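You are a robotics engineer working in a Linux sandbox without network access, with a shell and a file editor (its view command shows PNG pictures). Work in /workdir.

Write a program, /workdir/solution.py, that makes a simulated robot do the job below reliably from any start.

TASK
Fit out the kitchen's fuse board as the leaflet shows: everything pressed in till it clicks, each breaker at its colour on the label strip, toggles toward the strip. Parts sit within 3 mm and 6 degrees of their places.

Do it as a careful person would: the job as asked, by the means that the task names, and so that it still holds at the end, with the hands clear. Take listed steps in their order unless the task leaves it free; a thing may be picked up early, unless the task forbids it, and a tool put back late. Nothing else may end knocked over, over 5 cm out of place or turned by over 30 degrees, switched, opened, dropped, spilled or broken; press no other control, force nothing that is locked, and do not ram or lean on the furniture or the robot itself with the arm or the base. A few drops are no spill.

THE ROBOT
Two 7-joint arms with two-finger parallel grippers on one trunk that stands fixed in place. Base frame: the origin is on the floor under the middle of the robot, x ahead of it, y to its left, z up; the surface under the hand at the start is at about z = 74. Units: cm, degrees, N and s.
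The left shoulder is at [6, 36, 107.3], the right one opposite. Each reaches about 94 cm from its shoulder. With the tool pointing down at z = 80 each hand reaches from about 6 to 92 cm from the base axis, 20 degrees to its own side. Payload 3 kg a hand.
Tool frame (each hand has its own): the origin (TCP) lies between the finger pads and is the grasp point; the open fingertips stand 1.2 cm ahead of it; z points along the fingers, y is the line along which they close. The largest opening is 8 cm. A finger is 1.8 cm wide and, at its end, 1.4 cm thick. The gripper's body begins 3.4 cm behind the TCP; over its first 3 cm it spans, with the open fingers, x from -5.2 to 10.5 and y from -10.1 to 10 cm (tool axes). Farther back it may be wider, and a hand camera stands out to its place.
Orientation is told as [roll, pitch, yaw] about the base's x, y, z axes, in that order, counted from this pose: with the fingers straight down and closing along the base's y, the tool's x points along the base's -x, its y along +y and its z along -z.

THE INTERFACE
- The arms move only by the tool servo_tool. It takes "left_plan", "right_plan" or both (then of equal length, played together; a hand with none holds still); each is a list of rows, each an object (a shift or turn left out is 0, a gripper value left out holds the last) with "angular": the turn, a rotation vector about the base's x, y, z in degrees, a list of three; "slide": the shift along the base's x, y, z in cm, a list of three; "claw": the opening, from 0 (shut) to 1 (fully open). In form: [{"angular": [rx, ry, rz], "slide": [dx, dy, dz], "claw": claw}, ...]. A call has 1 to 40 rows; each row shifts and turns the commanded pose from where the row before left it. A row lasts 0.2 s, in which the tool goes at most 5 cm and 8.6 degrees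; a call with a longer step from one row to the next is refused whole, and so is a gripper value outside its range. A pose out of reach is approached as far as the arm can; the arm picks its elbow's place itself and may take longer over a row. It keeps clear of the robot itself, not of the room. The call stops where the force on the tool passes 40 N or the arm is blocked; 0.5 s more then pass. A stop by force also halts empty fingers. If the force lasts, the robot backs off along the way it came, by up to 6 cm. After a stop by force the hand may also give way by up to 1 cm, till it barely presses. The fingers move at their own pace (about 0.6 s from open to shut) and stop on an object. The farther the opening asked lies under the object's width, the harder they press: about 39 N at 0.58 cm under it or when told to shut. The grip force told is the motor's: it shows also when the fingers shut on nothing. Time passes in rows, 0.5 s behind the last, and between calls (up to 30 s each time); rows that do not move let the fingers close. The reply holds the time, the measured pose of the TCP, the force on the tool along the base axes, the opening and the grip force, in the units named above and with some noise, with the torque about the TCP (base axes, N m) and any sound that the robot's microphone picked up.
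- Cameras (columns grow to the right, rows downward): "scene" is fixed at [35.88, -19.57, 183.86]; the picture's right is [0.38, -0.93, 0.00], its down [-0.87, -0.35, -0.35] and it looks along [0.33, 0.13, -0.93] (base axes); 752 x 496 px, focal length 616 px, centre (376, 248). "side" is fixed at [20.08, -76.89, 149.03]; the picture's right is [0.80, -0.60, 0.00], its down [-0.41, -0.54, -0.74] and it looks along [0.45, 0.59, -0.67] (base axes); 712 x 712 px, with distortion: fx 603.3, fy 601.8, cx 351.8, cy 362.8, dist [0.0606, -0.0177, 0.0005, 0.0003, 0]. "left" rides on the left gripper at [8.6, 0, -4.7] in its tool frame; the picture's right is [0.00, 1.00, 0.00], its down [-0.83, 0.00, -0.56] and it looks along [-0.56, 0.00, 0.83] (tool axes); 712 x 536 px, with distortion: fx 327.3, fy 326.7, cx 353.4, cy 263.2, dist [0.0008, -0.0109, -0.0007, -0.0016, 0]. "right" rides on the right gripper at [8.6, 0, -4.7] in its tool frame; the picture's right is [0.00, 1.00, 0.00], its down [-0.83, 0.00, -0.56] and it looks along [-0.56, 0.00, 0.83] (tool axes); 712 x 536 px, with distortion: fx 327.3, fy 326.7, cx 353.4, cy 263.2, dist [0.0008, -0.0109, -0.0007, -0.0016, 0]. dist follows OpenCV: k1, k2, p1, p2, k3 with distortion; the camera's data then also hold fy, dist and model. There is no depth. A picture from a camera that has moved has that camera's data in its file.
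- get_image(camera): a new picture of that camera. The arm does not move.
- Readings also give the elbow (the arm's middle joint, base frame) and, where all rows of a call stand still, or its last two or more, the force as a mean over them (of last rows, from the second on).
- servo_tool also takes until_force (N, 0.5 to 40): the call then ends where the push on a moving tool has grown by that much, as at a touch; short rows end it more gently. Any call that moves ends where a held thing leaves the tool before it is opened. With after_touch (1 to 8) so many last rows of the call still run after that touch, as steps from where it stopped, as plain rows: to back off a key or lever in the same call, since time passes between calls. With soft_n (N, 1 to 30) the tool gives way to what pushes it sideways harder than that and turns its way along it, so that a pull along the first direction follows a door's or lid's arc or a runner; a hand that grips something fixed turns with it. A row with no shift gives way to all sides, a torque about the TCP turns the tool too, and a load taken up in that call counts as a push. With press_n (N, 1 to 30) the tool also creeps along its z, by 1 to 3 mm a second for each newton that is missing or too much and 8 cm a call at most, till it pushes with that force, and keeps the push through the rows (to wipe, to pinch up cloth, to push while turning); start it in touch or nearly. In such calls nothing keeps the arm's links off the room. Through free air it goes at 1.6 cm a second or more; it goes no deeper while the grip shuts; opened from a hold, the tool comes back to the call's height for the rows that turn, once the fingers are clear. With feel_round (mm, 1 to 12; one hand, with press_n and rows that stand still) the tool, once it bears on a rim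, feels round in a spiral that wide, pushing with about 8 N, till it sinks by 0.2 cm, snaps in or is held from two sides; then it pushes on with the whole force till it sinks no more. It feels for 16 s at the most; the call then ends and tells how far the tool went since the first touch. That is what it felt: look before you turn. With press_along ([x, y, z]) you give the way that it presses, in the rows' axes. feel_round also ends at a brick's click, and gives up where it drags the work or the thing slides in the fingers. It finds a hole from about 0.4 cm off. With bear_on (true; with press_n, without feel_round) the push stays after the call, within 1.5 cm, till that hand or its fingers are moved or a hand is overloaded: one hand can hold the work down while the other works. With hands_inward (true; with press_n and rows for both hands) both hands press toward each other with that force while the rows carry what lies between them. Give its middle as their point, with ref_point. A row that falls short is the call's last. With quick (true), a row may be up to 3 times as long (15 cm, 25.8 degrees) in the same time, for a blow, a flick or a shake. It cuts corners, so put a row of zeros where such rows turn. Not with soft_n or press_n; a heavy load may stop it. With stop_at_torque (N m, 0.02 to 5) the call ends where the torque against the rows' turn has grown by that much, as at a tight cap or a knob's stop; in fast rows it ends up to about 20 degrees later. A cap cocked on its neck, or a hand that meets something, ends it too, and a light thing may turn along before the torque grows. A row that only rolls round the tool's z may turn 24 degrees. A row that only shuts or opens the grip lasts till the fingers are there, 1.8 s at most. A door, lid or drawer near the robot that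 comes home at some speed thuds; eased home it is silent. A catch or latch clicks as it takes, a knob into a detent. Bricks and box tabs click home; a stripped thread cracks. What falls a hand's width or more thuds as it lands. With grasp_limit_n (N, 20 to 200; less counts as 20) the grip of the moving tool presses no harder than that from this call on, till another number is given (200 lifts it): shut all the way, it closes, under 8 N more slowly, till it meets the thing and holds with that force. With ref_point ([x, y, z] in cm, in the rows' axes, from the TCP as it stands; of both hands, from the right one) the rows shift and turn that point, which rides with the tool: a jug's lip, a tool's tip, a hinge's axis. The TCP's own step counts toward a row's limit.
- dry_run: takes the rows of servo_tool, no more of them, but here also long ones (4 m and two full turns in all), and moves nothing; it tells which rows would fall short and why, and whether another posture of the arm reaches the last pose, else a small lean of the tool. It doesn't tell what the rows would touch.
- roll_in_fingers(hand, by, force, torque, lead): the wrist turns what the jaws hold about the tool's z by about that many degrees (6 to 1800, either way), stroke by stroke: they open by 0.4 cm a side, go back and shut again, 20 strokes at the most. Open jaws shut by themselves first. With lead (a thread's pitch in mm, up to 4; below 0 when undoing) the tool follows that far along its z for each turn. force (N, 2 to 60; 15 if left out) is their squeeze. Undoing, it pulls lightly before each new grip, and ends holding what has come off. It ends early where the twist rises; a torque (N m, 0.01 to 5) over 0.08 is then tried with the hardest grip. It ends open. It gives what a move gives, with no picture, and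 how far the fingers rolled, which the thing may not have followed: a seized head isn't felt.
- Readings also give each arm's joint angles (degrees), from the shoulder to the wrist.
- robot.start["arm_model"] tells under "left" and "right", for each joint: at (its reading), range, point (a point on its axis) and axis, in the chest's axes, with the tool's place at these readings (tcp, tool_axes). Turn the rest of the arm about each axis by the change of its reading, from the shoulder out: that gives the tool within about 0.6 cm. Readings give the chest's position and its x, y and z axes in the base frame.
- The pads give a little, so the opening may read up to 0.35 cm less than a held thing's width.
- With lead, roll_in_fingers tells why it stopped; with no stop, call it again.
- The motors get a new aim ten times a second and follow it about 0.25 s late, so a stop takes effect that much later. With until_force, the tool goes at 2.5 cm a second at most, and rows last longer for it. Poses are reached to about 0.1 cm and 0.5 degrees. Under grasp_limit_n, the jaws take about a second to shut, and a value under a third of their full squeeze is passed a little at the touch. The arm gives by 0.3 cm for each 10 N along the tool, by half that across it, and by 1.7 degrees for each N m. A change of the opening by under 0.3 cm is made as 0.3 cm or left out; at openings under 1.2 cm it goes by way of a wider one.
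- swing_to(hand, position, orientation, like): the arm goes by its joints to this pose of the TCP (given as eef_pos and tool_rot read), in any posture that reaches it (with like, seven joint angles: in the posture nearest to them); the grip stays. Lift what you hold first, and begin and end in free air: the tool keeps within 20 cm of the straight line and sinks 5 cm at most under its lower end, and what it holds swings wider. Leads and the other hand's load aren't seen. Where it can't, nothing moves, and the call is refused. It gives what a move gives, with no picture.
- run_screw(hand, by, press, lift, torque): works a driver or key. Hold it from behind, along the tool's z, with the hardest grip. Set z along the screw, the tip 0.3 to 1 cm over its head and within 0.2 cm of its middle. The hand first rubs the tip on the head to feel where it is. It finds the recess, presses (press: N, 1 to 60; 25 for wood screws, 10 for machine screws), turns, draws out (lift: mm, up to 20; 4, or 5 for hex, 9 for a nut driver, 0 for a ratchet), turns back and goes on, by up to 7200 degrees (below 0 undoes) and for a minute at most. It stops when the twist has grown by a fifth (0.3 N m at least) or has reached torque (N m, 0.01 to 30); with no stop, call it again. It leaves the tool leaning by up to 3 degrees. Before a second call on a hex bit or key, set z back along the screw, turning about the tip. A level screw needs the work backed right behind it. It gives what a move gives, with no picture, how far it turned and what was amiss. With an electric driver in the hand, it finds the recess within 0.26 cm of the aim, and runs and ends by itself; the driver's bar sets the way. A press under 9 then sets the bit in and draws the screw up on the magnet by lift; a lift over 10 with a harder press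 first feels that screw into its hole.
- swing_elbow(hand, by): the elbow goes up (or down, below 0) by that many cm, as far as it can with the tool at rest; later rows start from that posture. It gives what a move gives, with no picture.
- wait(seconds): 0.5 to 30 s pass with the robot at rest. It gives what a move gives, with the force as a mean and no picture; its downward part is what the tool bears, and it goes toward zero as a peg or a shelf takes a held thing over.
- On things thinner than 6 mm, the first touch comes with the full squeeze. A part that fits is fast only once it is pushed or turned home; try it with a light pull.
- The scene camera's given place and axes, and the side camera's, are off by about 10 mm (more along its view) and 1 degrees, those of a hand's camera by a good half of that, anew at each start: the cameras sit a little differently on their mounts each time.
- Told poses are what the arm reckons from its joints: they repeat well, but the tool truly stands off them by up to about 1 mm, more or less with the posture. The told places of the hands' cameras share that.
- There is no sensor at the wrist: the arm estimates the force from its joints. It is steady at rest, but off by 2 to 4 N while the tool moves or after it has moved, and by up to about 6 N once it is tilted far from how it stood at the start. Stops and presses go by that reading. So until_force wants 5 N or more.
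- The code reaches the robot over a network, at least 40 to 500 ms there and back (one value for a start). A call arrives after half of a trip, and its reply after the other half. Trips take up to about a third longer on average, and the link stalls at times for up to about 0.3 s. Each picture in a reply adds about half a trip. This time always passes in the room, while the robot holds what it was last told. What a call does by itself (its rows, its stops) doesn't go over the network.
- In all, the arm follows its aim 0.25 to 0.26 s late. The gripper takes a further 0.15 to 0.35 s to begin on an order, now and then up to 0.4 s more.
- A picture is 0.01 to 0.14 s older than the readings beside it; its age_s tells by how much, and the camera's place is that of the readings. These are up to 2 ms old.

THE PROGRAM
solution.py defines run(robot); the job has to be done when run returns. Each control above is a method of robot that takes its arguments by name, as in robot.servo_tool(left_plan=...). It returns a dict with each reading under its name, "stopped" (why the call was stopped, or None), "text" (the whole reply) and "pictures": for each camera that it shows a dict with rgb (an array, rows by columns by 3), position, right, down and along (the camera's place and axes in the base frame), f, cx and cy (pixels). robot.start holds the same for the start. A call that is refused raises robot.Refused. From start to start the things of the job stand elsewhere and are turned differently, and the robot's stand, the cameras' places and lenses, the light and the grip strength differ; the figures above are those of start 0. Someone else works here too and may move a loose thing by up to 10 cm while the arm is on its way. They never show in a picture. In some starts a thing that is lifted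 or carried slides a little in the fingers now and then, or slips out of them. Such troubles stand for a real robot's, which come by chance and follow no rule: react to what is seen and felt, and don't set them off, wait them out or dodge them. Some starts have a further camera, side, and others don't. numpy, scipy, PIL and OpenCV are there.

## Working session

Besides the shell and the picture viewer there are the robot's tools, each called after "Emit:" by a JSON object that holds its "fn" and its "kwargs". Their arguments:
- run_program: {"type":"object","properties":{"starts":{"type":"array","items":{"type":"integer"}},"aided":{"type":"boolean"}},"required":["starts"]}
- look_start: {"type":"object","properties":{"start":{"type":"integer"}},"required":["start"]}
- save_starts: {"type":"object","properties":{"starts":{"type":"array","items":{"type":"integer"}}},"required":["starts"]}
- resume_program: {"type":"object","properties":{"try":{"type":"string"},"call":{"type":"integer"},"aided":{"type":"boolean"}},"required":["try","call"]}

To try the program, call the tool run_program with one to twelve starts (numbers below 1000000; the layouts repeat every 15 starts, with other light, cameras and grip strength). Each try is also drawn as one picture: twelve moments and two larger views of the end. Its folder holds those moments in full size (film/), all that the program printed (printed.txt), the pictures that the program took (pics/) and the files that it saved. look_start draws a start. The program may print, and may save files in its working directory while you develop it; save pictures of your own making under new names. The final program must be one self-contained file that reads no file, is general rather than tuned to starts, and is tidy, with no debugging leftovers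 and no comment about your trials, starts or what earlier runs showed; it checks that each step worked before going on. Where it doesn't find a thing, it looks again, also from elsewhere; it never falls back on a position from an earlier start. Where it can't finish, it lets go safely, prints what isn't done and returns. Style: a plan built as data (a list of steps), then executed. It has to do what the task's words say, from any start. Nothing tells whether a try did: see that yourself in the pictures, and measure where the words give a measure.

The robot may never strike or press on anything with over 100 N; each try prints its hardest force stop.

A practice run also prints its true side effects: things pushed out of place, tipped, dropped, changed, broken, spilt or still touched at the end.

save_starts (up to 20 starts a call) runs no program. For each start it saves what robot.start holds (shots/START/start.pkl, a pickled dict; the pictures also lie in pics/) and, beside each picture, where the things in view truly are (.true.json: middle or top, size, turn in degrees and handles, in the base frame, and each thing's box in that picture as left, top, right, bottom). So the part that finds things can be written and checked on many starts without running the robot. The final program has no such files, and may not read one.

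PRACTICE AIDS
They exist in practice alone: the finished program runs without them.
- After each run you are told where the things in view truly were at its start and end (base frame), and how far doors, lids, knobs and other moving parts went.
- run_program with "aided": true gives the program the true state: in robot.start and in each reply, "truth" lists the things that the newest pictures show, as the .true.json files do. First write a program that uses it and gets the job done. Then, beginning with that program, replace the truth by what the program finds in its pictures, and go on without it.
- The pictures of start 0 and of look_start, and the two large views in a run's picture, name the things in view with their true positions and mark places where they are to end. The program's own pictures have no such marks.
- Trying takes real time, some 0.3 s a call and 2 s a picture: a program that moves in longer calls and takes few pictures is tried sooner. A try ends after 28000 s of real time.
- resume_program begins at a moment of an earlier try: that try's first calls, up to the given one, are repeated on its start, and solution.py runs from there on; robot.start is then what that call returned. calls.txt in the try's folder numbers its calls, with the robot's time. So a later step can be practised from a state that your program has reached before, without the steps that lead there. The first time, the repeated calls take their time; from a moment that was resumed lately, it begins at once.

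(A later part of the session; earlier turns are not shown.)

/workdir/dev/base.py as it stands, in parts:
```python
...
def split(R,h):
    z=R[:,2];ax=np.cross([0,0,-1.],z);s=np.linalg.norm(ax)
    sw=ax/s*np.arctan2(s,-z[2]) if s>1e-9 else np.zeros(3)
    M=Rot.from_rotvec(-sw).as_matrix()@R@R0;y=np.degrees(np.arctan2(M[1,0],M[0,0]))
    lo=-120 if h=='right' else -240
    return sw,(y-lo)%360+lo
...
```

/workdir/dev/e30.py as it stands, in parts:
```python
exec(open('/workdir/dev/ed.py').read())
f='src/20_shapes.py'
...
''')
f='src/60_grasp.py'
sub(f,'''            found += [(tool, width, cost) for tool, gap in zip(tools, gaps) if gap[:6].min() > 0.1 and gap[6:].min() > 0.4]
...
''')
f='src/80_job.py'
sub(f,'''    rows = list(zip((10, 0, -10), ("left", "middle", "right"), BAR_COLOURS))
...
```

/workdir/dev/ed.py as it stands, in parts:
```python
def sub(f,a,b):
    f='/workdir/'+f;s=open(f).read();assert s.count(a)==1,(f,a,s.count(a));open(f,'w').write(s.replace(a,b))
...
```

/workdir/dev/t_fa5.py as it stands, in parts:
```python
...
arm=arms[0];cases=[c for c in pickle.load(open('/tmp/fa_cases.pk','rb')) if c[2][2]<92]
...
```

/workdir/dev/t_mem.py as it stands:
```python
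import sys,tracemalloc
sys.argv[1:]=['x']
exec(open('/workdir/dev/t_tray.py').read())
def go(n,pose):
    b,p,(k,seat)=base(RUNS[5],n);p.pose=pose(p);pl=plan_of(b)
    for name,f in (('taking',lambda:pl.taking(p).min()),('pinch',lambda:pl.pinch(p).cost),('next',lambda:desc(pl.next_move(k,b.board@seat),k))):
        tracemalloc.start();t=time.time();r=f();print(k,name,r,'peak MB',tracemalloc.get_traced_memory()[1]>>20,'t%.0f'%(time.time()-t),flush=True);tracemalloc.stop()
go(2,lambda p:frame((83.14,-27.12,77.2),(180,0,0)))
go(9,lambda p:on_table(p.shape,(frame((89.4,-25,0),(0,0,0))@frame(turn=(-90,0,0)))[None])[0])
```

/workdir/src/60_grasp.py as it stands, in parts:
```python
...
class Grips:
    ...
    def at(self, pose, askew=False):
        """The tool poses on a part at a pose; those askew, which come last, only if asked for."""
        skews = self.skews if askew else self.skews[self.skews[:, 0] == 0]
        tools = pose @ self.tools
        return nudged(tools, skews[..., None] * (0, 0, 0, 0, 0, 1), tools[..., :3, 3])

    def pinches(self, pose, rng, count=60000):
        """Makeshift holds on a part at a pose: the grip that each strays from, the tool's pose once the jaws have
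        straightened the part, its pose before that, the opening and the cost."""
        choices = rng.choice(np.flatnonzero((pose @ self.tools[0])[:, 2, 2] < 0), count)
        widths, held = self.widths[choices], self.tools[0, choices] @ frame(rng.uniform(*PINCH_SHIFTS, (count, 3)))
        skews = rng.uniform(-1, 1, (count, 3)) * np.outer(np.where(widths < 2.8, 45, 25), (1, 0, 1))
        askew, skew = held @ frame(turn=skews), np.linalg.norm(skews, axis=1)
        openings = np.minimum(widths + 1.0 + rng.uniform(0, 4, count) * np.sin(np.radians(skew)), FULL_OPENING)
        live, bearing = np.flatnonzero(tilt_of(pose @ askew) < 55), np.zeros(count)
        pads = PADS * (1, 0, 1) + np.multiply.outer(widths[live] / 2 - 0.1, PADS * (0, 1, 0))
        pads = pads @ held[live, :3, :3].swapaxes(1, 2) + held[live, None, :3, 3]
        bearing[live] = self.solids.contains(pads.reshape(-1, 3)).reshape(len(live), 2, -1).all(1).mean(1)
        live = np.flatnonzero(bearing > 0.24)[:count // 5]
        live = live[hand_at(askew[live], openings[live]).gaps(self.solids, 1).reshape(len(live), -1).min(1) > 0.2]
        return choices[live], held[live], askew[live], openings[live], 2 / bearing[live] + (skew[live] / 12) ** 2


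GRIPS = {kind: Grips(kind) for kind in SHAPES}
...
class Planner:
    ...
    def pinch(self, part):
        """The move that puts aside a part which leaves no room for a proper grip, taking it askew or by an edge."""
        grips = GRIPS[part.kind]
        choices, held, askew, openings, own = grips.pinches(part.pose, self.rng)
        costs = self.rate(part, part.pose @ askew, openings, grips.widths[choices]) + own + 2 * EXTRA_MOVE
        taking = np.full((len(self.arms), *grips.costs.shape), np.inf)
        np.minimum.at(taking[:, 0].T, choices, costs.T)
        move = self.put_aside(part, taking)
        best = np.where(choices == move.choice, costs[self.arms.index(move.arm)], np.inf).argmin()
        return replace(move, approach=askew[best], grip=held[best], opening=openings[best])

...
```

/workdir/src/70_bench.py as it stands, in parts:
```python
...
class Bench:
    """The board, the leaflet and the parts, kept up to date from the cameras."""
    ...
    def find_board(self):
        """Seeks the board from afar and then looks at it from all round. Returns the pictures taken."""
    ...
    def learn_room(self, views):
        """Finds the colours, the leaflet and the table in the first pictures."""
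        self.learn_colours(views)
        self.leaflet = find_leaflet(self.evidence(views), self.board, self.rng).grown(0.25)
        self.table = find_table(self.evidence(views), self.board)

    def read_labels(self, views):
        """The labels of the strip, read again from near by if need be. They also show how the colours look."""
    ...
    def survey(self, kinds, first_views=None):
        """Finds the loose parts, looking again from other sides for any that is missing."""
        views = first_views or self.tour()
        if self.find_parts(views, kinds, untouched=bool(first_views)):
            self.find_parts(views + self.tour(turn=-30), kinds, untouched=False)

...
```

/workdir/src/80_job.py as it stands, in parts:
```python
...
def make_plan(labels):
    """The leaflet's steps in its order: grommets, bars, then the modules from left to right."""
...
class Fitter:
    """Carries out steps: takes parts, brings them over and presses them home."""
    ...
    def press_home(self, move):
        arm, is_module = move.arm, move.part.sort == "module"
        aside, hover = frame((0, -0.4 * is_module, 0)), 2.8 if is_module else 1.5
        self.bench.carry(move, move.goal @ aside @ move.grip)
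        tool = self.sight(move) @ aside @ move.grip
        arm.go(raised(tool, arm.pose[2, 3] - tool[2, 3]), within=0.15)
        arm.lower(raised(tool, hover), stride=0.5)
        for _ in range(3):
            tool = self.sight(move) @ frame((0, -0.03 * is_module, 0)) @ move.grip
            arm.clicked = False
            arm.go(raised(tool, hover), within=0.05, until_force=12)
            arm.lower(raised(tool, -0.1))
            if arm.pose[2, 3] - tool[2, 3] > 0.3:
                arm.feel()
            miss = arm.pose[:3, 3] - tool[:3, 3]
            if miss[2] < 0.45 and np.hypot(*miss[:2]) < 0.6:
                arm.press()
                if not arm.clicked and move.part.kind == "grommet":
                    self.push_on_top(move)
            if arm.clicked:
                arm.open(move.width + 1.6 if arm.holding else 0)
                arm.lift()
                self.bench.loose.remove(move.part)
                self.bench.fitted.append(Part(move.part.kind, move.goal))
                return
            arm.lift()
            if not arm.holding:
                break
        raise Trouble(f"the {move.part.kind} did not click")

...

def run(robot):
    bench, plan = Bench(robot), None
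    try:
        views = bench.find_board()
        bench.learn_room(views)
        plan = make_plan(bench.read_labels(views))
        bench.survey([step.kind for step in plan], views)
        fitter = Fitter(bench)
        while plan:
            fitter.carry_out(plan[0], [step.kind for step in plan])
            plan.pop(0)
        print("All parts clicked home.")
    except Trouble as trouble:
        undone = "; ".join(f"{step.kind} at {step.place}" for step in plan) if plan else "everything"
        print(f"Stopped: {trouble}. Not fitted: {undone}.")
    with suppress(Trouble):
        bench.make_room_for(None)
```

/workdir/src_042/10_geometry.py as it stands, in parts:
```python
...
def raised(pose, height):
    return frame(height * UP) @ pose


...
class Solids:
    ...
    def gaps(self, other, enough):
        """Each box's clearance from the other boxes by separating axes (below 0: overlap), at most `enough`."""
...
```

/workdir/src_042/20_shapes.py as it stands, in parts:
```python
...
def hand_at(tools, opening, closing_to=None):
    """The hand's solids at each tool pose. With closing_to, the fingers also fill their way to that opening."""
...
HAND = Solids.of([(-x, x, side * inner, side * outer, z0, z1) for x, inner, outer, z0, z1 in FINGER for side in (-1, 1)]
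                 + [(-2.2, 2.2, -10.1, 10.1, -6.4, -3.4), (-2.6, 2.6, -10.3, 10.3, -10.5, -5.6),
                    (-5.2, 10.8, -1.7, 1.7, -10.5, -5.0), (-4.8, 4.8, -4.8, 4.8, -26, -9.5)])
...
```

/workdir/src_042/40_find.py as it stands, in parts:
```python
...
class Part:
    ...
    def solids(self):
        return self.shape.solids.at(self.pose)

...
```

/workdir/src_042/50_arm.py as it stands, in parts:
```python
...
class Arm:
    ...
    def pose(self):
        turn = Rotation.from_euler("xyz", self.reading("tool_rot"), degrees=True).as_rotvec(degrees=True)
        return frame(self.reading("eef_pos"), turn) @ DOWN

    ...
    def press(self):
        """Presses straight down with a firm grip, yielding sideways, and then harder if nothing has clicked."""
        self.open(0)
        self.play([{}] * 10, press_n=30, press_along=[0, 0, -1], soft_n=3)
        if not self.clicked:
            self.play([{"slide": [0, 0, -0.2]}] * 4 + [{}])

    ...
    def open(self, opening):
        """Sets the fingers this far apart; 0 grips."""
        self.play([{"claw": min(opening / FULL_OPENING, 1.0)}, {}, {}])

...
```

```bash
cd /workdir; for k in module bar; do grep -h "PRESS .*$k" runs/04[1-4]*/log.txt runs/03[3-9]*/log.txt | python3 -c "
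import sys,re,numpy as np
R=[]
for l in sys.stdin:
    m=re.findall(r'\[([^\]]*)\]',l)
    a=[np.array(x.split(),float) for x in m]
    R.append((a[0][2],np.hypot(*a[0][:2]),a[2][2],np.hypot(*a[2][:2]),'True' in l))
R=np.array(R);print(len(R))
for lo,hi in ((-1,0),(0,.1),(.1,.2),(.2,.25),(.25,.3),(.3,.35),(.35,.4),(.4,.5),(.5,3)):
    k=(R[:,0]>=lo)&(R[:,0]<hi);print(lo,hi,k.sum(),R[k,4].sum())
print(R[R[:,4]==0].round(2))
print(np.percentile(R[R[:,4]==1,2],[0,1,50,99,100]))
"; done; sed -n 135,160p runs/044_start1250/log.txt | cut -c1-260; grep -h "FEEL grommet" runs/04[1-4]*/log.txt runs/03[3-9]*/log.txt | cut -c1-150 | head -60
```

```text
489
-1 0 10 0.0
0 0.1 75 67.0
0.1 0.2 388 388.0
0.2 0.25 13 13.0
0.25 0.3 1 1.0
0.3 0.35 2 2.0
0.35 0.4 0 0.0
0.4 0.5 0 0.0
0.5 3 0 0.0
[[-0.02  0.09 -0.08  0.16  0.  ]
 [ 0.01  0.11 -0.09  0.21  0.  ]
 [ 0.01  0.06 -0.02  0.11  0.  ]
 [-0.04  0.15 -0.08  0.25  0.  ]
 [-0.02  0.05 -0.09  0.13  0.  ]
 [-0.04  0.06 -0.05  0.13  0.  ]
 [-0.    0.08 -0.03  0.12  0.  ]
 [ 0.01  0.09 -0.01  0.09  0.  ]
 [ 0.02  0.08  0.01  0.09  0.  ]
 [-0.01  0.16 -0.06  0.16  0.  ]
 [ 0.01  0.09 -0.08  0.11  0.  ]
 [-0.01  0.09 -0.03  0.11  0.  ]
 [ 0.02  0.09 -0.02  0.13  0.  ]
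 [-0.07  0.03 -0.16  0.12  0.  ]
 [-0.04  0.01 -0.1   0.12  0.  ]
 [ 0.01  0.12 -0.01  0.18  0.  ]
 [-0.03  0.14 -0.1   0.23  0.  ]
 [-0.02  0.09 -0.07  0.15  0.  ]]
[-0.14  -0.083  0.     0.073  0.11 ]
120
-1 0 2 2.0
0 0.1 37 37.0
0.1 0.2 76 76.0
0.2 0.25 3 3.0
0.25 0.3 2 2.0
0.3 0.35 0 0.0
0.35 0.4 0 0.0
0.4 0.5 0 0.0
0.5 3 0 0.0
[]
[-0.13   -0.1181 -0.04    0.0362  0.07  ]
  hold [ 0.06  0.02 -0.02]/[ 0.  -0.4 -0. ] share 0.88 of 2
  seat [-0.01 -0.    0.05] [ 0.05 -0.   -0.01] share 0.92
    c141 r n2 until=12  [83.08, -26.96, 78.68] [0.5, -3.2, -0.3] F [1.2, 1.4, -1.5] op 2.85 19.0 t 287.9 
    c142 r n2 until=12  [83.13, -27.05, 78.65] [0.3, -2.7, 0.2] F [1.4, 2.5, -0.3] op 2.85 19.4 t 288.9 
    c143 r n2 until=12  [83.08, -26.93, 78.67] [-0.1, -3.0, 0.2] F [0.5, 2.1, -0.4] op 2.85 19.4 t 290.0 
    c144 r n8 until=6  [83.11, -26.99, 77.64] [-0.2, -2.9, -0.3] F [1.9, 1.6, -0.4] op 2.85 19.5 t 292.1 ['stopped in row 8 (right hand): the force on the tool changed by as much as was asked; the ']
    c145 r n3 press=8 feel_=3  [83.07, -27.0, 77.53] [0.2, -3.8, 0.3] F [0.3, 0.6, 0.4] op 2.85 18.8 t 298.4 ['the right tool went since the first touch: [-0.13, -0.05, -0.02]', 'stopped in row 3 (right hand): it sank and bears again, or is held from two sides
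  FEEL grommet touch [ 0.02 -0.01  0.55]/[-0.3  0.  -0.3] end [ 0.02 -0.    0.45]/[ 0.1 -0.9  0.3]
    c146 r n3  [83.07, -27.0, 77.53] [0.2, -3.8, 0.3] F [0.5, 0.4, -0.4] op 2.82 41.0 t 299.9 
    c147 r n10 press=30  [83.29, -27.01, 77.45] [0.4, -4.3, 0.4] F [-1.5, -0.5, 29.4] op 2.85 41.7 t 302.5 
    c148 r n5  [83.38, -27.01, 77.36] [0.4, -4.4, 0.5] F [-2.8, 1.7, 1.1] op 2.85 41.5 t 304.1 ['stops so far: 1, the hardest at 41 N', 'stopped in row 5 (right hand): the force on the tool passed its limit at 41 N (the reading']
  PRESS grommet touch [ 0.02 -0.    0.45]/[ 0.1 -0.9  0.3] end [ 0.35 -0.    0.28]/[ 0.3 -1.5  0.5] click False
    c149 r n3  [83.37, -27.01, 77.36] [0.4, -4.6, 0.4] F [0.7, 1.5, -1.4] op 4.56 0.1 t 306.1 ['stops so far: 1, the hardest at 41 N']
    c150 r n2  [83.41, -27.03, 81.77] [0.4, -4.6, 0.4] F [1.8, -2.4, -0.7] op 4.56 0.0 t 307.1 ['stops so far: 1, the hardest at 41 N']
    c151 r n3  [83.4, -27.04, 81.73] [0.4, -4.5, 0.4] F [1.7, -2.4, -1.0] op 0.0 32.2 t 308.9 ['stops so far: 1, the hardest at 41 N']
    c152 r n2 until=12  [84.0, -26.97, 79.21] [0.4, -4.5, 0.4] F [0.6, 1.4, -1.0] op 0.0 32.6 t 310.7 ['stops so far: 1, the hardest at 41 N']
    c153 r n9 until=6  [84.0, -26.95, 77.43] [0.4, -4.5, 0.4] F [2.4, -0.1, -2.4] op 0.0 32.9 t 313.1 ['stops so far: 1, the hardest at 41 N']
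    c154 r n3  [84.0, -26.95, 77.44] [0.4, -4.5, 0.4] F [2.3, 0.0, -2.4] op 0.0 32.7 t 314.3 ['stops so far: 1, the hardest at 41 N']
    c155 r n10 press=30  [84.0, -26.93, 76.79] [0.1, -4.1, 0.1] F [0.5, -0.3, 30.0] op 0.0 32.4 t 316.9 ['stops so far: 1, the hardest at 41 N']
    c156 r n5  [84.14, -27.05, 76.82] [0.0, -4.0, 0.1] F [0.5, 2.0, -0.5] op 0.0 0.6 t 318.1 ['stops so far: 2, the hardest at 42 N', 'stopped in row 4 (right hand): the force on the tool passed its limit at 42 N (the reading']
  PRESS grommet touch [0.98 0.06 0.35]/[ 0.3 -1.6  0.4] end [ 1.1  -0.06 -0.26]/[-0.1 -1.1  0.1] click False
    c157 r n2  [84.1, -26.96, 81.22] [0.1, -4.1, 0.1] F [1.4, 0.8, -3.3] op 0.0 0.0 t 319.3 ['stops so far: 2, the hardest at 42 N']
  !press_home: the grommet did not click
    c158 r n3  [84.1, -26.95, 81.22] [0.1, -4.1, 0.1] F [1.4, 0.9, -3.1] op 4.56 0.0 t 321.4 ['stops so far: 2, the hardest at 42 N']
    c159 r n3  [84.07, -26.94, 87.92] [0.1, -4.1, 0.1] F [2.0, 0.7, -1.9] op 4.56 0.0 t 322.6 ['stops so far: 2, the hardest at 42 N']
    c160 r n3  [84.08, -26.94, 87.96] [0.1, -4.1, 0.1] F [1.9, 0.5, -2.2] op 7.95 0.1 t 324.2 ['stops so far: 2, the hardest at 42 N']
  FEEL grommet touch [0.04 0.09 0.73]/[-0.1  0.2 -0. ] end [-0.09  0.07  0.24]/[ 0.4 -0.1 -0.1]
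  FEEL grommet touch [0.   0.11 0.64]/[ 0.   0.3 -0.3] end [-0.06  0.08  0.25]/[ 0.2 -0.6 -0.4]
  FEEL grommet touch [0.07 0.05 0.55]/[ 0.1 -0.3 -0.2] end [-0.02  0.02  0.13]/[ 0.6 -1.2 -0.1]
  FEEL grommet touch [0.05 0.03 0.58]/[ 0.2 -0.  -0. ] end [-0.01  0.04  0.14]/[ 0.3 -0.8  0.8]
  FEEL grommet touch [0.01 0.03 0.54]/[-0.3 -0.  -0. ] end [-0.03  0.    0.09]/[ 0.1 -0.3 -0.2]
  FEEL grommet touch [ 0.03 -0.    0.63]/[-0.   0.2  0.3] end [-0.04 -0.07  0.18]/[ 0.5 -0.7 -0.1]
  FEEL grommet touch [ 0.05 -0.    0.49]/[-0.1 -0.1  0. ] end [ 0.07 -0.08  0.08]/[ 0.3 -0.7  0.8]
  FEEL grommet touch [ 0.02 -0.03  0.75]/[ 0.2 -0.1  0.1] end [-0.15 -0.02  0.19]/[ 0.3  0.1 -0.3]
  FEEL grommet touch [0.1  0.02 0.65]/[-0.4  0.   0.1] end [-0.01  0.02  0.22]/[ 0.5 -0.7 -0.1]
  FEEL grommet touch [ 0.07 -0.01  0.51]/[-0.2  0.1  0.1] end [ 0.09 -0.02  0.14]/[ 0.3 -0.7  0.4]
  FEEL grommet touch [ 0.01 -0.04  0.65]/[-0.1  0.1  0. ] end [-0.06 -0.01  0.22]/[0.4 0.  0.4]
  FEEL grommet touch [0.13 0.01 0.57]/[0.2 0.3 0. ] end [ 0.12 -0.04  0.15]/[ 0.5 -1.   0.2]
  FEEL grommet touch [ 0.18 -0.08  0.72]/[-0.1  0.1  0.3] end [ 0.1  -0.07  0.2 ]/[-0.1 -0.1  0.3]
  FEEL grommet touch [ 0.06 -0.03  0.5 ]/[-0.   0.1  0. ] end [ 0.16 -0.06  0.08]/[ 0.5 -0.9  0.1]
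  FEEL grommet touch [-0.04  0.09  0.6 ]/[ 0.1 -0.   0.4] end [-0.11  0.1   0.15]/[ 0.5 -0.6  0. ]
  FEEL grommet touch [-0.    0.14  0.61]/[ 0.1  0.  -0.2] end [-0.05  0.12  0.12]/[-0.  -0.6 -0.1]
  FEEL grommet touch [ 0.11 -0.04  0.72]/[ 0.1 -0.  -0.2] end [ 0.06 -0.02  0.24]/[0.2 0.2 0. ]
  FEEL grommet touch [ 0.08 -0.03  0.55]/[-0.4  0.  -0. ] end [0.1  0.01 0.03]/[-0.2 -0.4  0. ]
  FEEL grommet touch [-0.09  0.03  0.5 ]/[-0.1  0.1  0.1] end [-0.08 -0.06  0.13]/[ 0.6 -0.6  1.1]
  FEEL grommet touch [0.07 0.05 0.67]/[ 0.  -0.3  0.1] end [-0.07  0.04  0.2 ]/[ 0.2 -0.6  0.3]
  FEEL grommet touch [-0.03  0.02  0.59]/[-0.1  0.2  0.1] end [-0.12 -0.01  0.17]/[ 0.5 -0.6  0.1]
  FEEL grommet touch [0.02 0.07 0.34]/[ 0.3 -0.5 -0. ] end [-0.    0.04  0.13]/[ 0.8 -0.7  0.6]
  FEEL grommet touch [-0.08 -0.03  0.61]/[ 0.2 -0.  -0.1] end [-0.16 -0.06  0.18]/[ 0.8 -0.7  0.2]
  FEEL grommet touch [-0.07  0.03  0.62]/[0.1 0.2 0.1] end [-0.17  0.    0.23]/[ 0.3 -0.8 -0.1]
  FEEL grommet touch [ 0.02 -0.01  0.55]/[-0.3  0.  -0.3] end [ 0.02 -0.    0.45]/[ 0.1 -0.9  0.3]
  FEEL grommet touch [0.01 0.04 0.66]/[-0.2  0.2 -0.3] end [ 0.05 -0.04  0.22]/[ 0.3 -0.8  0.5]
  FEEL grommet touch [ 0.09 -0.06  0.5 ]/[-0.2 -0.  -0.1] end [ 0.04 -0.09  0.14]/[ 0.5 -0.6  0.5]
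  FEEL grommet touch [0.08 0.07 0.68]/[ 0.2 -0.2 -0.3] end [-0.   -0.02  0.18]/[ 0.3 -0.4 -0.2]
  FEEL grommet touch [0.08 0.03 0.69]/[-0.1 -0.2  0. ] end [-0.06  0.05  0.17]/[-0.  -0.1  0.1]
  FEEL grommet touch [ 0.12 -0.03  0.68]/[ 0.2 -0.2 -0.2] end [ 0.03 -0.01  0.18]/[ 0.3 -0.4 -0.3]
  FEEL grommet touch [ 0.05 -0.03  0.58]/[-0.1  0.3  0.1] end [0.18 0.   0.11]/[-0.1  0.3 -0. ]
  FEEL grommet touch [0.04 0.06 0.7 ]/[ 0.2 -0.  -0.2] end [-0.06  0.05  0.19]/[ 0.2 -0.2 -0.2]
  FEEL grommet touch [0.04 0.04 0.53]/[0.1 0.  0. ] end [0.01 0.07 0.13]/[ 0.1 -0.4  0. ]
  FEEL grommet touch [-0.01  0.01  0.61]/[-0.1  0.5 -0.1] end [0.02 0.05 0.15]/[ 0.3 -0.7 -0.3]
  FEEL grommet touch [-0.02  0.04  0.58]/[-0.5  0.   0.1] end [-0.1  -0.05  0.16]/[ 0.3 -0.8  0.5]
  FEEL grommet touch [ 0.02 -0.07  0.52]/[0.1 0.  0. ] end [ 0.   -0.11  0.14]/[ 0.6 -0.5  1. ]
  FEEL grommet touch [0.04 0.14 0.71]/[ 0.1 -0.1 -0. ] end [-0.25  0.15  0.18]/[ 0.  -0.1 -0.2]
  FEEL grommet touch [0.07 0.02 0.68]/[0.  0.  0.2] end [-0.01 -0.01  0.18]/[ 0.1 -0.2  0.3]
  FEEL grommet touch [0.02 0.01 0.58]/[-0.2 -0.   0.2] end [-0.05  0.01  0.16]/[ 0.2 -0.8  0.1]
  FEEL grommet touch [ 0.07 -0.03  0.6 ]/[-0.4 -0.   0.1] end [-0.04 -0.09  0.21]/[ 0.3 -0.5  0.2]
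  FEEL grommet touch [ 0.08 -0.05  0.75]/[ 0.2 -0.  -0.2] end [-0.06 -0.02  0.24]/[ 0.2 -0.3 -0.1]
  FEEL grommet touch [ 0.04 -0.04  0.63]/[ 0.  -0.1  0.1] end [-0.01 -0.1   0.17]/[-0.2 -0.8  0.7]
  FEEL grommet touch [0.01 0.03 0.6 ]/[0.2 0.1 0.1] end [-0.07 -0.01  0.21]/[ 0.6 -0.7  0. ]
  FEEL grommet touch [0.2  0.02 0.68]/[ 0.1 -0.2  0.2] end [ 0.06 -0.03  0.18]/[ 0.4 -0.6  0.2]
  FEEL grommet touch [ 0.14 -0.01  0.48]/[ 0.1 -0.1  0.2] end [ 0.08 -0.05  0.12]/[ 0.2 -0.9  0.2]
  FEEL grommet touch [ 0.07 -0.13  0.62]/[0.1 0.2 0.3] end [ 0.04 -0.12  0.2 ]/[ 0.2 -0.8  0.3]
  FEEL grommet touch [0.11 0.09 0.68]/[-0.1 -0.2  0.1] end [-0.02  0.03  0.21]/[ 0.4 -0.5  0.4]
  FEEL grommet touch [ 0.09 -0.04  0.74]/[ 0.1  0.4 -0. ] end [ 0.01 -0.03  0.21]/[ 0.2  0.1 -0.1]
  FEEL grommet touch [-0.04  0.05  0.59]/[ 0.1 -0.2  0.2] end [ 0.   -0.07  0.18]/[ 0.6 -0.6  0.8]
  FEEL grommet touch [0.12 0.04 0.75]/[ 0.1 -0.2 -0.2] end [0.01 0.01 0.1 ]/[ 0.  -0.2 -0.2]
  FEEL grommet touch [0.13 0.   0.49]/[-0.2  0.1  0.2] end [0.11 0.   0.15]/[ 0.6 -0.9 -0.4]
```

```bash
cd /workdir; grep "PRESS .*module.*False" runs/04[1-4]*/log.txt runs/03[3-9]*/log.txt | cut -c1-170
```

```text
runs/037_start113/log.txt:  PRESS white module touch [ 0.    0.09 -0.02]/[ 0.1 -0.   0.1] end [ 0.06  0.15 -0.08]/[-0.5 -0.   0.2] click False
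runs/037_start113/log.txt:  PRESS white module touch [0.05 0.1  0.01]/[ 0.  -0.   0.4] end [ 0.11  0.18 -0.09]/[-0.2 -0.   0.2] click False
runs/037_start113/log.txt:  PRESS white module touch [-0.01  0.06  0.01]/[-0.1 -0.3  0.1] end [ 0.01  0.11 -0.02]/[-0.5  0.3  0.1] click False
runs/037_start113/log.txt:  PRESS white module touch [ 0.03  0.15 -0.04]/[ 0.2  0.2 -0. ] end [ 0.05  0.24 -0.08]/[0.2 0.1 0.1] click False
runs/037_start113/log.txt:  PRESS white module touch [ 0.05  0.01 -0.02]/[-0.3 -0.2  0. ] end [ 0.08  0.1  -0.09]/[-0.3  0.   0. ] click False
runs/037_start113/log.txt:  PRESS white module touch [-0.04  0.04 -0.04]/[ 0.   0.2 -0.3] end [ 0.01  0.13 -0.05]/[-0.1  0.3  0.1] click False
runs/037_start113/log.txt:  PRESS white module touch [ 0.03 -0.07 -0.  ]/[ 0.1 -0.  -0.1] end [ 0.07 -0.1  -0.03]/[0.2 0.1 0.2] click False
runs/037_start113/log.txt:  PRESS white module touch [ 0.06 -0.07  0.01]/[ 0.1 -0.   0.3] end [ 0.05 -0.08 -0.01]/[0.1 0.1 0.3] click False
runs/037_start113/log.txt:  PRESS white module touch [-0.   -0.08  0.02]/[ 0.   0.2 -0.2] end [-0.   -0.09  0.01]/[ 0.2  0.2 -0.3] click False
runs/037_start113/log.txt:  PRESS white module touch [-0.04 -0.15 -0.01]/[-0.4  0.1  0. ] end [ 0.03 -0.16 -0.06]/[-0.3 -0.   0.1] click False
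runs/037_start113/log.txt:  PRESS white module touch [ 0.02 -0.09  0.01]/[ 0.  -0.2  0.2] end [ 0.07 -0.08 -0.08]/[ 0.1 -0.1  0.1] click False
runs/037_start113/log.txt:  PRESS white module touch [-0.   -0.09 -0.01]/[ 0.1 -0.1 -0. ] end [-0.01 -0.11 -0.03]/[0.2 0.3 0. ] click False
runs/037_start113/log.txt:  PRESS white module touch [-0.01 -0.09  0.02]/[-0.  -0.2  0.1] end [ 0.09 -0.09 -0.02]/[ 0.3 -0.3  0.3] click False
runs/037_start113/log.txt:  PRESS white module touch [-0.01 -0.03 -0.07]/[ 0.1 -0.   0.1] end [ 0.09 -0.08 -0.16]/[-0.2 -0.4 -0.2] click False
runs/037_start113/log.txt:  PRESS white module touch [ 0.   -0.01 -0.04]/[ 0.2 -0.1 -0.1] end [ 0.06 -0.1  -0.1 ]/[ 0.  -0.1 -0.3] click False
runs/037_start113/log.txt:  PRESS white module touch [-0.03 -0.12  0.01]/[-0.1  0.2 -0.2] end [ 0.05 -0.17 -0.01]/[ 0.6 -0.   0.5] click False
runs/037_start113/log.txt:  PRESS white module touch [ 0.04 -0.13 -0.03]/[ 0.1 -0.1  0. ] end [ 0.08 -0.22 -0.1 ]/[-0.3 -0.3  0. ] click False
runs/037_start113/log.txt:  PRESS white module touch [ 0.05 -0.08 -0.02]/[ 0.2  0.  -0.2] end [ 0.04 -0.14 -0.07]/[0.1 0.1 0.7] click False
```

```bash
cd /workdir; cat runs/037_start113/printed.txt | cut -c1-200 | head -20; grep -E "MOVE|  !|INSPECT|parts" runs/037_start113/log.txt | cut -c1-230 | sed -n 14,40p
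```

```text
right hole: the hand met something on its way; looking again.
right rib: the part left the fingers; looking again.
label 2 of the strip: the white module did not click; looking again.
label 2 of the strip: the white module did not click; looking again.
label 2 of the strip: the white module did not click; looking again.
label 2 of the strip: the white module did not click; looking again.
label 2 of the strip: the white module did not click; looking again.
label 2 of the strip: the white module did not click; looking again.
label 2 of the strip: the hand met something on its way; looking again.
label 2 of the strip: the hand met something on its way; looking again.
label 2 of the strip: the hand met something on its way; looking again.
label 2 of the strip: the hand met something on its way; looking again.
label 2 of the strip: the hand met something on its way; looking again.
Stopped: the hand met something on its way. Not fitted: white module at label 2 of the strip; white module at label 3 of the strip; purple module at label 4 of the strip; blue module at label 5 of the
real 4530 s, 1638 calls, 499 MB
MOVE c233 for green bar left rib: right green bar [ 86.26 -46.86  75.25] w1.4/4.7 tilt10 head137 st70.5 -> SEAT tilt10 head90 st71.4 cost 15.4 t2.8
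MOVE c257 for blue bar middle rib: left blue bar [83.34 23.6  75.25] w7.0/8.0 tilt15 head-25 st66.1 -> park[ 71.5  -10.98] up0 tilt15 head-30 st67.8 cost 8.2 t5.7
MOVE c275 for blue bar middle rib: right blue bar [ 71.5  -10.98  77.55] w7.0/8.0 tilt5 head-30 st60.9 -> SEAT tilt5 head0 st65.3 cost 0.9 t5.0
MOVE c298 for blue bar right rib: left red module [74.82  3.15 77.64] w4.5/6.1 tilt0 head-85 st67.9 -> park[77.51 30.02] up0 tilt0 head-60 st63.5 cost 0.6 t5.9
MOVE c315 for blue bar right rib: left blue bar [82.01  6.69 75.25] w1.4/6.0 tilt10 head-213 st70.4 -> park[71.5  -7.98] up0 tilt10 head-180 st68.0 cost 21.0 t2.4
  !set_down: the part left the fingers
  INSPECT blue bar [81.72  7.89 74.69] q0.92 4 -> [81.75  7.86 74.69] up[-1.  0. -0.] q1.02 [('blue neutral bar', [81.7, 7.8, 74.7], 90)]
  INSPECT white module [ 74.19 -40.54  77.3 ] q0.20 4 -> [ 74.2  -40.58  77.28] up[ 0.01 -0.03  1.  ] q0.19 [('black trip switch', [74.0, -41.4, 77.6], 0)]
parts t117 missing [] redu(77.4,30.1,30 q0.60) puru(61.7,15.7,-8 q0.73) bluu(63.8,19.8,-4 q0.65) orau(76.0,12.9,2 q0.73) greu(69.8,8.3,-8 q0.81) puru(62.7,-49.7,2 q0.62) puru(72.1,-60.0,27 q0.50) orau(76.6,-48.5,18 q0.44) greu(60.
MOVE c390 for blue bar right rib: left blue bar [81.75  7.86 74.69] w0.0/0.0 tilt15 head-195 st68.7 -> drag[80.77  6.91] up90 tilt15 head-195 st68.3 cost 66.4 t63.5
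  INSPECT blue bar [80.5   5.69 74.69] q1.00 4 -> [80.79  5.78 74.69] up[-1. -0. -0.] q1.05 [('blue neutral bar', [80.8, 5.7, 74.7], 90)]
MOVE c410 for blue bar right rib: left blue bar [80.79  5.78 74.69] w0.0/0.0 tilt15 head-210 st69.2 -> drag[76.73  4.5 ] up90 tilt15 head-210 st66.2 cost 64.1 t62.5
  INSPECT blue bar [76.46  3.28 74.69] q1.00 4 -> [76.65  3.3  74.69] up[-1.  0. -0.] q1.02 [('blue neutral bar', [76.6, 3.2, 74.7], 90)]
MOVE c433 for blue bar right rib: right blue bar [76.65  3.3  74.69] w7.0/8.0 tilt10 head78 st70.9 -> park[ 76.59 -64.96] up110 tilt30 head60 st68.2 cost 35.6 t63.6
  INSPECT blue bar [ 76.01 -65.98  74.69] q1.00 4 -> [ 76.31 -65.57  74.81] up[-1.   -0.01 -0.03] q1.04 [('blue neutral bar', [76.3, -65.6, 74.7], 90)]
MOVE c462 for blue bar right rib: right blue bar [ 76.31 -65.57  74.81] w7.0/8.0 tilt47 head-120 st69.3 -> park[ 71.34 -67.76] up15 tilt30 head60 st65.2 cost 15.4 t41.7
  INSPECT blue bar [ 71.51 -67.48  75.25] q1.00 4 -> [ 71.2  -67.98  75.25] up[0. 0. 1.] q0.99 [('blue neutral bar', [71.2, -68.0, 75.2], 0)]
MOVE c491 for blue bar right rib: right blue bar [ 71.2  -67.98  75.25] w7.0/8.0 tilt0 head60 st64.8 -> SEAT tilt0 head0 st65.1 cost 0.3 t2.3
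MOVE c515 for red module label 1 of the strip: left red module [77.45 30.08 77.63] w4.5/6.1 tilt5 head-60 st62.4 -> SEAT tilt5 head-90 st67.6 cost 0.1 t2.4
MOVE c539 for white module label 2 of the strip: right white module [ 72.57 -53.3   77.3 ] w4.5/6.1 tilt0 head87 st60.4 -> SEAT tilt0 head90 st62.9 cost 0.9 t3.2
  !press_home: the white module did not click
  INSPECT white module [ 80.21 -53.85  77.11] q0.82 4 -> [ 80.21 -53.9   77.3 ] up[0. 0. 1.] q0.72 []
  INSPECT white module [ 74.19 -40.54  77.3 ] q0.21 4 -> [ 74.19 -40.51  77.42] up[ 0. -0.  1.] q0.19 [('black trip switch', [74.0, -41.4, 77.6], 0)]
parts t140 missing [] puru(61.7,15.7,-8 q0.73) bluu(63.8,19.8,-4 q0.64) orau(76.0,12.9,2 q0.73) greu(69.8,8.3,-8 q0.80) puru(62.7,-49.7,1 q0.62) puru(72.1,-60.0,27 q0.43) orau(76.6,-48.5,18 q0.50) greu(60.6,-40.2,-36 q0.80) whiu(6
MOVE c639 for white module label 2 of the strip: right white module [ 80.21 -53.9   77.3 ] w4.5/6.1 tilt0 head150 st68.1 -> SEAT tilt0 head90 st62.9 cost 1.1 t3.4
  !press_home: the white module did not click
  INSPECT white module [ 80.24 -53.93  77.1 ] q0.86 4 -> [ 80.23 -53.97  77.3 ] up[0. 0. 1.] q0.74 []
```

```bash
cd /workdir; for f in runs/04[1-4]*/log.txt; do awk -v f=$f '/^MOVE/{m=$0} /^  !/{print f": "$0" || "substr(m,1,170)}' $f; done | grep -v "staged" | grep -v "left the fingers" | sed 's/runs\///; s/\/log.txt//' | cut -c1-260
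```

```text
043_start1241:   !take: the hand met something on its way down to the green bar || MOVE c128 for green bar left rib: right green bar [ 83.23 -42.75  75.25] w7.0/8.0 tilt0 head182 st69.5 -> SEAT tilt0 head180 st70.0 cost 5.5 t0.9
043_start1241:   !reach: the blue bar is not where it was seen || MOVE c380 for blue bar right rib: right blue bar [ 75.52 -65.99  74.69] w7.0/8.0 tilt30 head30 st63.2 -> park[ 75.36 -66.27] up15 tilt45 head-120 st68.6 cost 14.3 t38.3
043_start1241:   !choose: no grip on the orange module was found || MOVE c594 for orange module label 5 of the strip: right orange module [ 74.77 -47.38  77.63] w4.5/6.1 tilt0 head92 st61.3 -> SEAT tilt0 head90 st60.3 cost 0.9 t0.4
043_start1241:   !choose: no grip on the orange module was found || MOVE c594 for orange module label 5 of the strip: right orange module [ 74.77 -47.38  77.63] w4.5/6.1 tilt0 head92 st61.3 -> SEAT tilt0 head90 st60.3 cost 0.9 t0.4
043_start1241:   !choose: no grip on the orange module was found || MOVE c594 for orange module label 5 of the strip: right orange module [ 74.77 -47.38  77.63] w4.5/6.1 tilt0 head92 st61.3 -> SEAT tilt0 head90 st60.3 cost 0.9 t0.4
043_start1241:   !choose: no grip on the orange module was found || MOVE c594 for orange module label 5 of the strip: right orange module [ 74.77 -47.38  77.63] w4.5/6.1 tilt0 head92 st61.3 -> SEAT tilt0 head90 st60.3 cost 0.9 t0.4
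043_start1243:   !take: the hand met something on its way down to the green bar || MOVE c113 for green bar left rib: right green bar [ 85.6  -31.86  75.25] w7.0/8.0 tilt10 head161 st68.8 -> SEAT tilt10 head180 st71.3 cost 10.1 t0.7
044_start1245:   !choose: no purple module was found || MOVE c854 for purple module label 10 of the strip: right purple module [63.07 12.48 77.63] w4.5/6.1 tilt0 head107 st66.3 -> SEAT tilt0 head90 st57.7 cost 0.9 t0.6
044_start1245:   !choose: no purple module was found || MOVE c854 for purple module label 10 of the strip: right purple module [63.07 12.48 77.63] w4.5/6.1 tilt0 head107 st66.3 -> SEAT tilt0 head90 st57.7 cost 0.9 t0.6
044_start1245:   !choose: no purple module was found || MOVE c854 for purple module label 10 of the strip: right purple module [63.07 12.48 77.63] w4.5/6.1 tilt0 head107 st66.3 -> SEAT tilt0 head90 st57.7 cost 0.9 t0.6
044_start1245:   !choose: no purple module was found || MOVE c854 for purple module label 10 of the strip: right purple module [63.07 12.48 77.63] w4.5/6.1 tilt0 head107 st66.3 -> SEAT tilt0 head90 st57.7 cost 0.9 t0.6
044_start1246:   !take: the fingers did not close on the purple module as they should || MOVE c1070 for purple module label 10 of the strip: right purple module [ 77.42 -36.75  77.02] w4.6/6.2 tilt33 head136 st61.3 -> park[ 68.18 -66.16] up90 tilt5 head-30 st
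044_start1247:   !take: the fingers did not close on the grommet as they should || MOVE c87 for grommet right hole: left grommet [80.33 27.64 74.82] w3.0/4.6 tilt5 head-61 st65.9 -> park[71.57 -7.98] up0 tilt5 head-30 st69.0 cost 7.7 t9.4
044_start1247:   !choose: no grip on the purple module was found || MOVE c897 for purple module label 10 of the strip: right purple module [91.02 -8.97 74.91] w0.0/0.0 tilt30 head195 st70.7 -> drag[90.09 -9.99] up89 tilt30 head195 st71.5 
044_start1247:   !choose: no grip on the purple module was found || MOVE c968 for purple module label 10 of the strip: right purple module [91.29 -6.64 74.85] w0.0/0.0 tilt30 head195 st71.7 -> drag[ 90.31 -12.64] up90 tilt30 head195 st70.
044_start1247:   !choose: no grip on the purple module was found || MOVE c1078 for purple module label 10 of the strip: right purple module [91.02 -8.71 74.95] w0.0/0.0 tilt30 head195 st70.8 -> drag[90.04 -9.71] up90 tilt30 head195 st71.6
044_start1247:   !choose: no grip on the purple module was found || MOVE c1146 for purple module label 10 of the strip: right purple module [91.17 -6.09 74.85] w0.0/0.0 tilt30 head195 st71.8 -> drag[ 90.18 -12.08] up90 tilt30 head195 st71
044_start1249:   !set_down: the hand met something on its way || MOVE c982 for purple module label 9 of the strip: right purple module [ 81.86 -23.62  77.73] w4.6/6.1 tilt7 head121 st69.5 -> park[ 76.85 -43.52] up90 tilt0 head90 st65.4
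044_start1250:   !press_home: the grommet did not click || MOVE c127 for grommet right hole: right grommet [ 71.52 -26.    77.12] w3.0/4.6 tilt5 head45 st56.8 -> SEAT tilt5 head0 st68.0 cost 1.0 t1.2
044_start1250:   !press_home: the grommet did not click || MOVE c209 for grommet right hole: right grommet [ 81.34 -27.01  75.73] w3.0/4.6 tilt4 head-1 st66.6 -> SEAT tilt5 head0 st68.0 cost 1.0 t2.9
044_start1251:   !take: the hand met something on its way down to the grommet || MOVE c69 for grommet middle hole: left grommet [86.15 26.3  74.82] w3.0/4.6 tilt15 head-4 st68.2 -> park[71.58 -8.  ] up0 tilt15 head-15 st66.3 cost 8.1 t9.1
044_start1251:   !take: the hand met something on its way down to the white module || MOVE c784 for white module label 7 of the strip: right white module [ 67.12 -21.69  79.03] w1.7/3.0 tilt39 head77 st47.7 -> park[ 68.73 -45.15] up90 tilt15 head30 st52.0 
044_start1251:   !take: the hand met something on its way down to the white module || MOVE c840 for white module label 7 of the strip: right white module [ 67.11 -21.72  79.03] w1.7/2.8 tilt42 head-95 st46.7 -> park[ 73.23 -40.64] up90 tilt20 head60 st61.2
044_start1251:   !take: the hand met something on its way down to the white module || MOVE c898 for white module label 7 of the strip: right white module [ 67.12 -21.78  79.01] w1.7/3.5 tilt53 head49 st53.1 -> park[ 68.29 -43.5 ] up90 tilt10 head0 st58.9 c
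044_start1251:   !take: the hand met something on its way down to the white module || MOVE c955 for white module label 7 of the strip: right white module [ 67.1  -21.76  78.99] w1.7/3.2 tilt25 head93 st45.3 -> park[ 71.59 -46.8 ] up90 tilt45 head90 st61.9 
044_start1251:   !take: the hand met something on its way down to the white module || MOVE c1011 for white module label 7 of the strip: right white module [ 67.01 -22.    79.1 ] w4.6/6.7 tilt42 head-10 st47.0 -> park[ 74.89 -43.49] up90 tilt10 head90 st58.
044_start1251:   !check_hold: the white module is not held as it was taken || MOVE c1067 for white module label 7 of the strip: right white module [ 67.04 -21.98  79.1 ] w4.6/6.6 tilt30 head169 st49.8 -> park[ 68.73 -41.85] up90 tilt25 head60 st53.
044_start1251:   !set_down: the white module is not held as it was taken || MOVE c1067 for white module label 7 of the strip: right white module [ 67.04 -21.98  79.1 ] w4.6/6.6 tilt30 head169 st49.8 -> park[ 68.73 -41.85] up90 tilt25 head60 st53.
044_start1251:   !check_hold: the purple module is not held as it was taken || MOVE c1265 for purple module label 9 of the strip: right purple module [ 71.54 -29.76  78.32] w4.6/5.9 tilt9 head42 st56.9 -> park[ 79.41 -55.64] up90 tilt5 head30 st62.9
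044_start1251:   !set_down: the purple module is not held as it was taken || MOVE c1265 for purple module label 9 of the strip: right purple module [ 71.54 -29.76  78.32] w4.6/5.9 tilt9 head42 st56.9 -> park[ 79.41 -55.64] up90 tilt5 head30 st62.9
044_start1252:   !drag: the blue module is not where it was left || MOVE c544 for blue module label 4 of the strip: right blue module [ 90.22 -21.79  74.85] w0.0/0.0 tilt30 head180 st67.9 -> drag[ 88.95 -21.21] up90 tilt30 head180 st63.5 
044_start1253:   !take: the fingers did not close on the blue bar as they should || MOVE c171 for blue bar middle rib: left blue bar [83.32 23.56 75.25] w7.0/8.0 tilt15 head-25 st66.1 -> park[ 71.47 -11.05] up0 tilt15 head-30 st67.8 cost 8.2 t6.8
044_start1253:   !check_hold: the purple module is not held as it was taken || MOVE c789 for purple module label 10 of the strip: right purple module [ 81.53 -12.52  77.95] w4.6/6.4 tilt12 head214 st66.1 -> park[ 80.6  -46.55] up90 tilt30 head90 st6
044_start1253:   !set_down: the purple module is not held as it was taken || MOVE c789 for purple module label 10 of the strip: right purple module [ 81.53 -12.52  77.95] w4.6/6.4 tilt12 head214 st66.1 -> park[ 80.6  -46.55] up90 tilt30 head90 st6
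044_start1254:   !take: the hand met something on its way down to the blue bar || MOVE c414 for blue bar right rib: left blue bar [92.47 20.51 75.25] w1.4/6.0 tilt45 head-209 st70.5 -> park[ 71.49 -13.98] up0 tilt45 head-180 st65.2 cost 26.8 t18.7
044_start1254:   !choose: no grip on the blue module was found || MOVE c655 for blue module label 4 of the strip: right blue module [62.93 19.29 77.63] w4.5/6.1 tilt5 head63 st69.0 -> SEAT tilt5 head90 st60.3 cost 1.5 t1.9
044_start1254:   !choose: no grip on the blue module was found || MOVE c655 for blue module label 4 of the strip: right blue module [62.93 19.29 77.63] w4.5/6.1 tilt5 head63 st69.0 -> SEAT tilt5 head90 st60.3 cost 1.5 t1.9
044_start1254:   !choose: no grip on the blue module was found || MOVE c655 for blue module label 4 of the strip: right blue module [62.93 19.29 77.63] w4.5/6.1 tilt5 head63 st69.0 -> SEAT tilt5 head90 st60.3 cost 1.5 t1.9
044_start1254:   !choose: no grip on the blue module was found || MOVE c655 for blue module label 4 of the strip: right blue module [62.93 19.29 77.63] w4.5/6.1 tilt5 head63 st69.0 -> SEAT tilt5 head90 st60.3 cost 1.5 t1.9
```

```bash
cd /workdir; export OMP_NUM_THREADS=1; cp -r src src_044; cat dev/ed.py; python3 - <<'P'
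exec(open('/workdir/dev/ed.py').read())
f='src/60_grasp.py'
sub(f,"def pinches(self, pose, rng, count=60000):","def pinches(self, pose, rng, count=3000):")
sub(f,"""        live = np.flatnonzero(bearing > 0.24)[:count // 5]
        live = live[hand_at(askew[live], openings[live]).gaps(self.solids, 1).reshape(len(live), -1).min(1) > 0.2]
""","""        live = np.flatnonzero(bearing > 0.24)[:count // 5]
        for height in (0, 1, 2, 3):
            coming_down = hand_at(raised(pose @ askew[live], height), openings[live])
            live = live[coming_down.gaps(self.solids.at(pose), 0.3).reshape(-1, len(HAND)).min(1) > 0.2]
""")
sub(f,"""        choices, held, askew, openings, own = grips.pinches(part.pose, self.rng)
""","""        batches = [grips.pinches(part.pose, self.rng) for _ in range(20)]
        choices, held, askew, openings, own = map(np.concatenate, zip(*batches))
""")
f='src/80_job.py'
sub(f,"""            if miss[2] < 0.45 and np.hypot(*miss[:2]) < 0.6:
                arm.press()
                if not arm.clicked and move.part.kind == "grommet":
""","""            if miss[2] < (0.45 if is_module else 0.35) and np.hypot(*miss[:2]) < 0.6:
                arm.press()
                if not arm.clicked and move.part.kind == "grommet" and arm.pose[2, 3] - tool[2, 3] < 0.15:
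""")
sub(f,'''def run(robot):
    bench, plan = Bench(robot), None
    try:
        views = bench.find_board()
        bench.learn_room(views)
        plan = make_plan(bench.read_labels(views))
        bench.survey([step.kind for step in plan], views)
        fitter = Fitter(bench)
''','''def prepare(bench):
    """Finds the board, its labels and the parts; returns the plan."""
    views = bench.find_board()
    bench.learn_room(views)
    plan = make_plan(bench.read_labels(views))
    bench.survey([step.kind for step in plan], views)
    return plan


def run(robot):
    bench, plan = Bench(robot), None
    try:
        plan, fitter = prepare(bench), Fitter(bench)
''')
P
./build.sh; python3 dev/t_mem.py
```

```text
def sub(f,a,b):
    f='/workdir/'+f;s=open(f).read();assert s.count(a)==1,(f,a,s.count(a));open(f,'w').write(s.replace(a,b))
def between(f,a,b,new):
    f='/workdir/'+f;s=open(f).read();assert s.count(a)==1,(f,a);i=s.index(a);j=s.index(b,i) if b else len(s);open(f,'w').write(s[:i]+new+s[j:])
2058 lines dev
grommet taking 0.15853062 peak MB 7 t0
grommet pinch inf peak MB 45 t46
grommet next   grommet: r (83,-27) w3.0/4.6 o0.0 25/0/62.8 -> park[ 77. -64.] up102 53/-120/68.8 c35.6 peak MB 77 t47
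blue module taking inf peak MB 1 t0
blue module pinch inf peak MB 45 t12
blue module next   blue module: r (89,-25) w0.0/0.0 o2.5 30/180/69.5 -> drag[ 87. -26.] up90 30/180/67.0 c69.5 peak MB 45 t21
```

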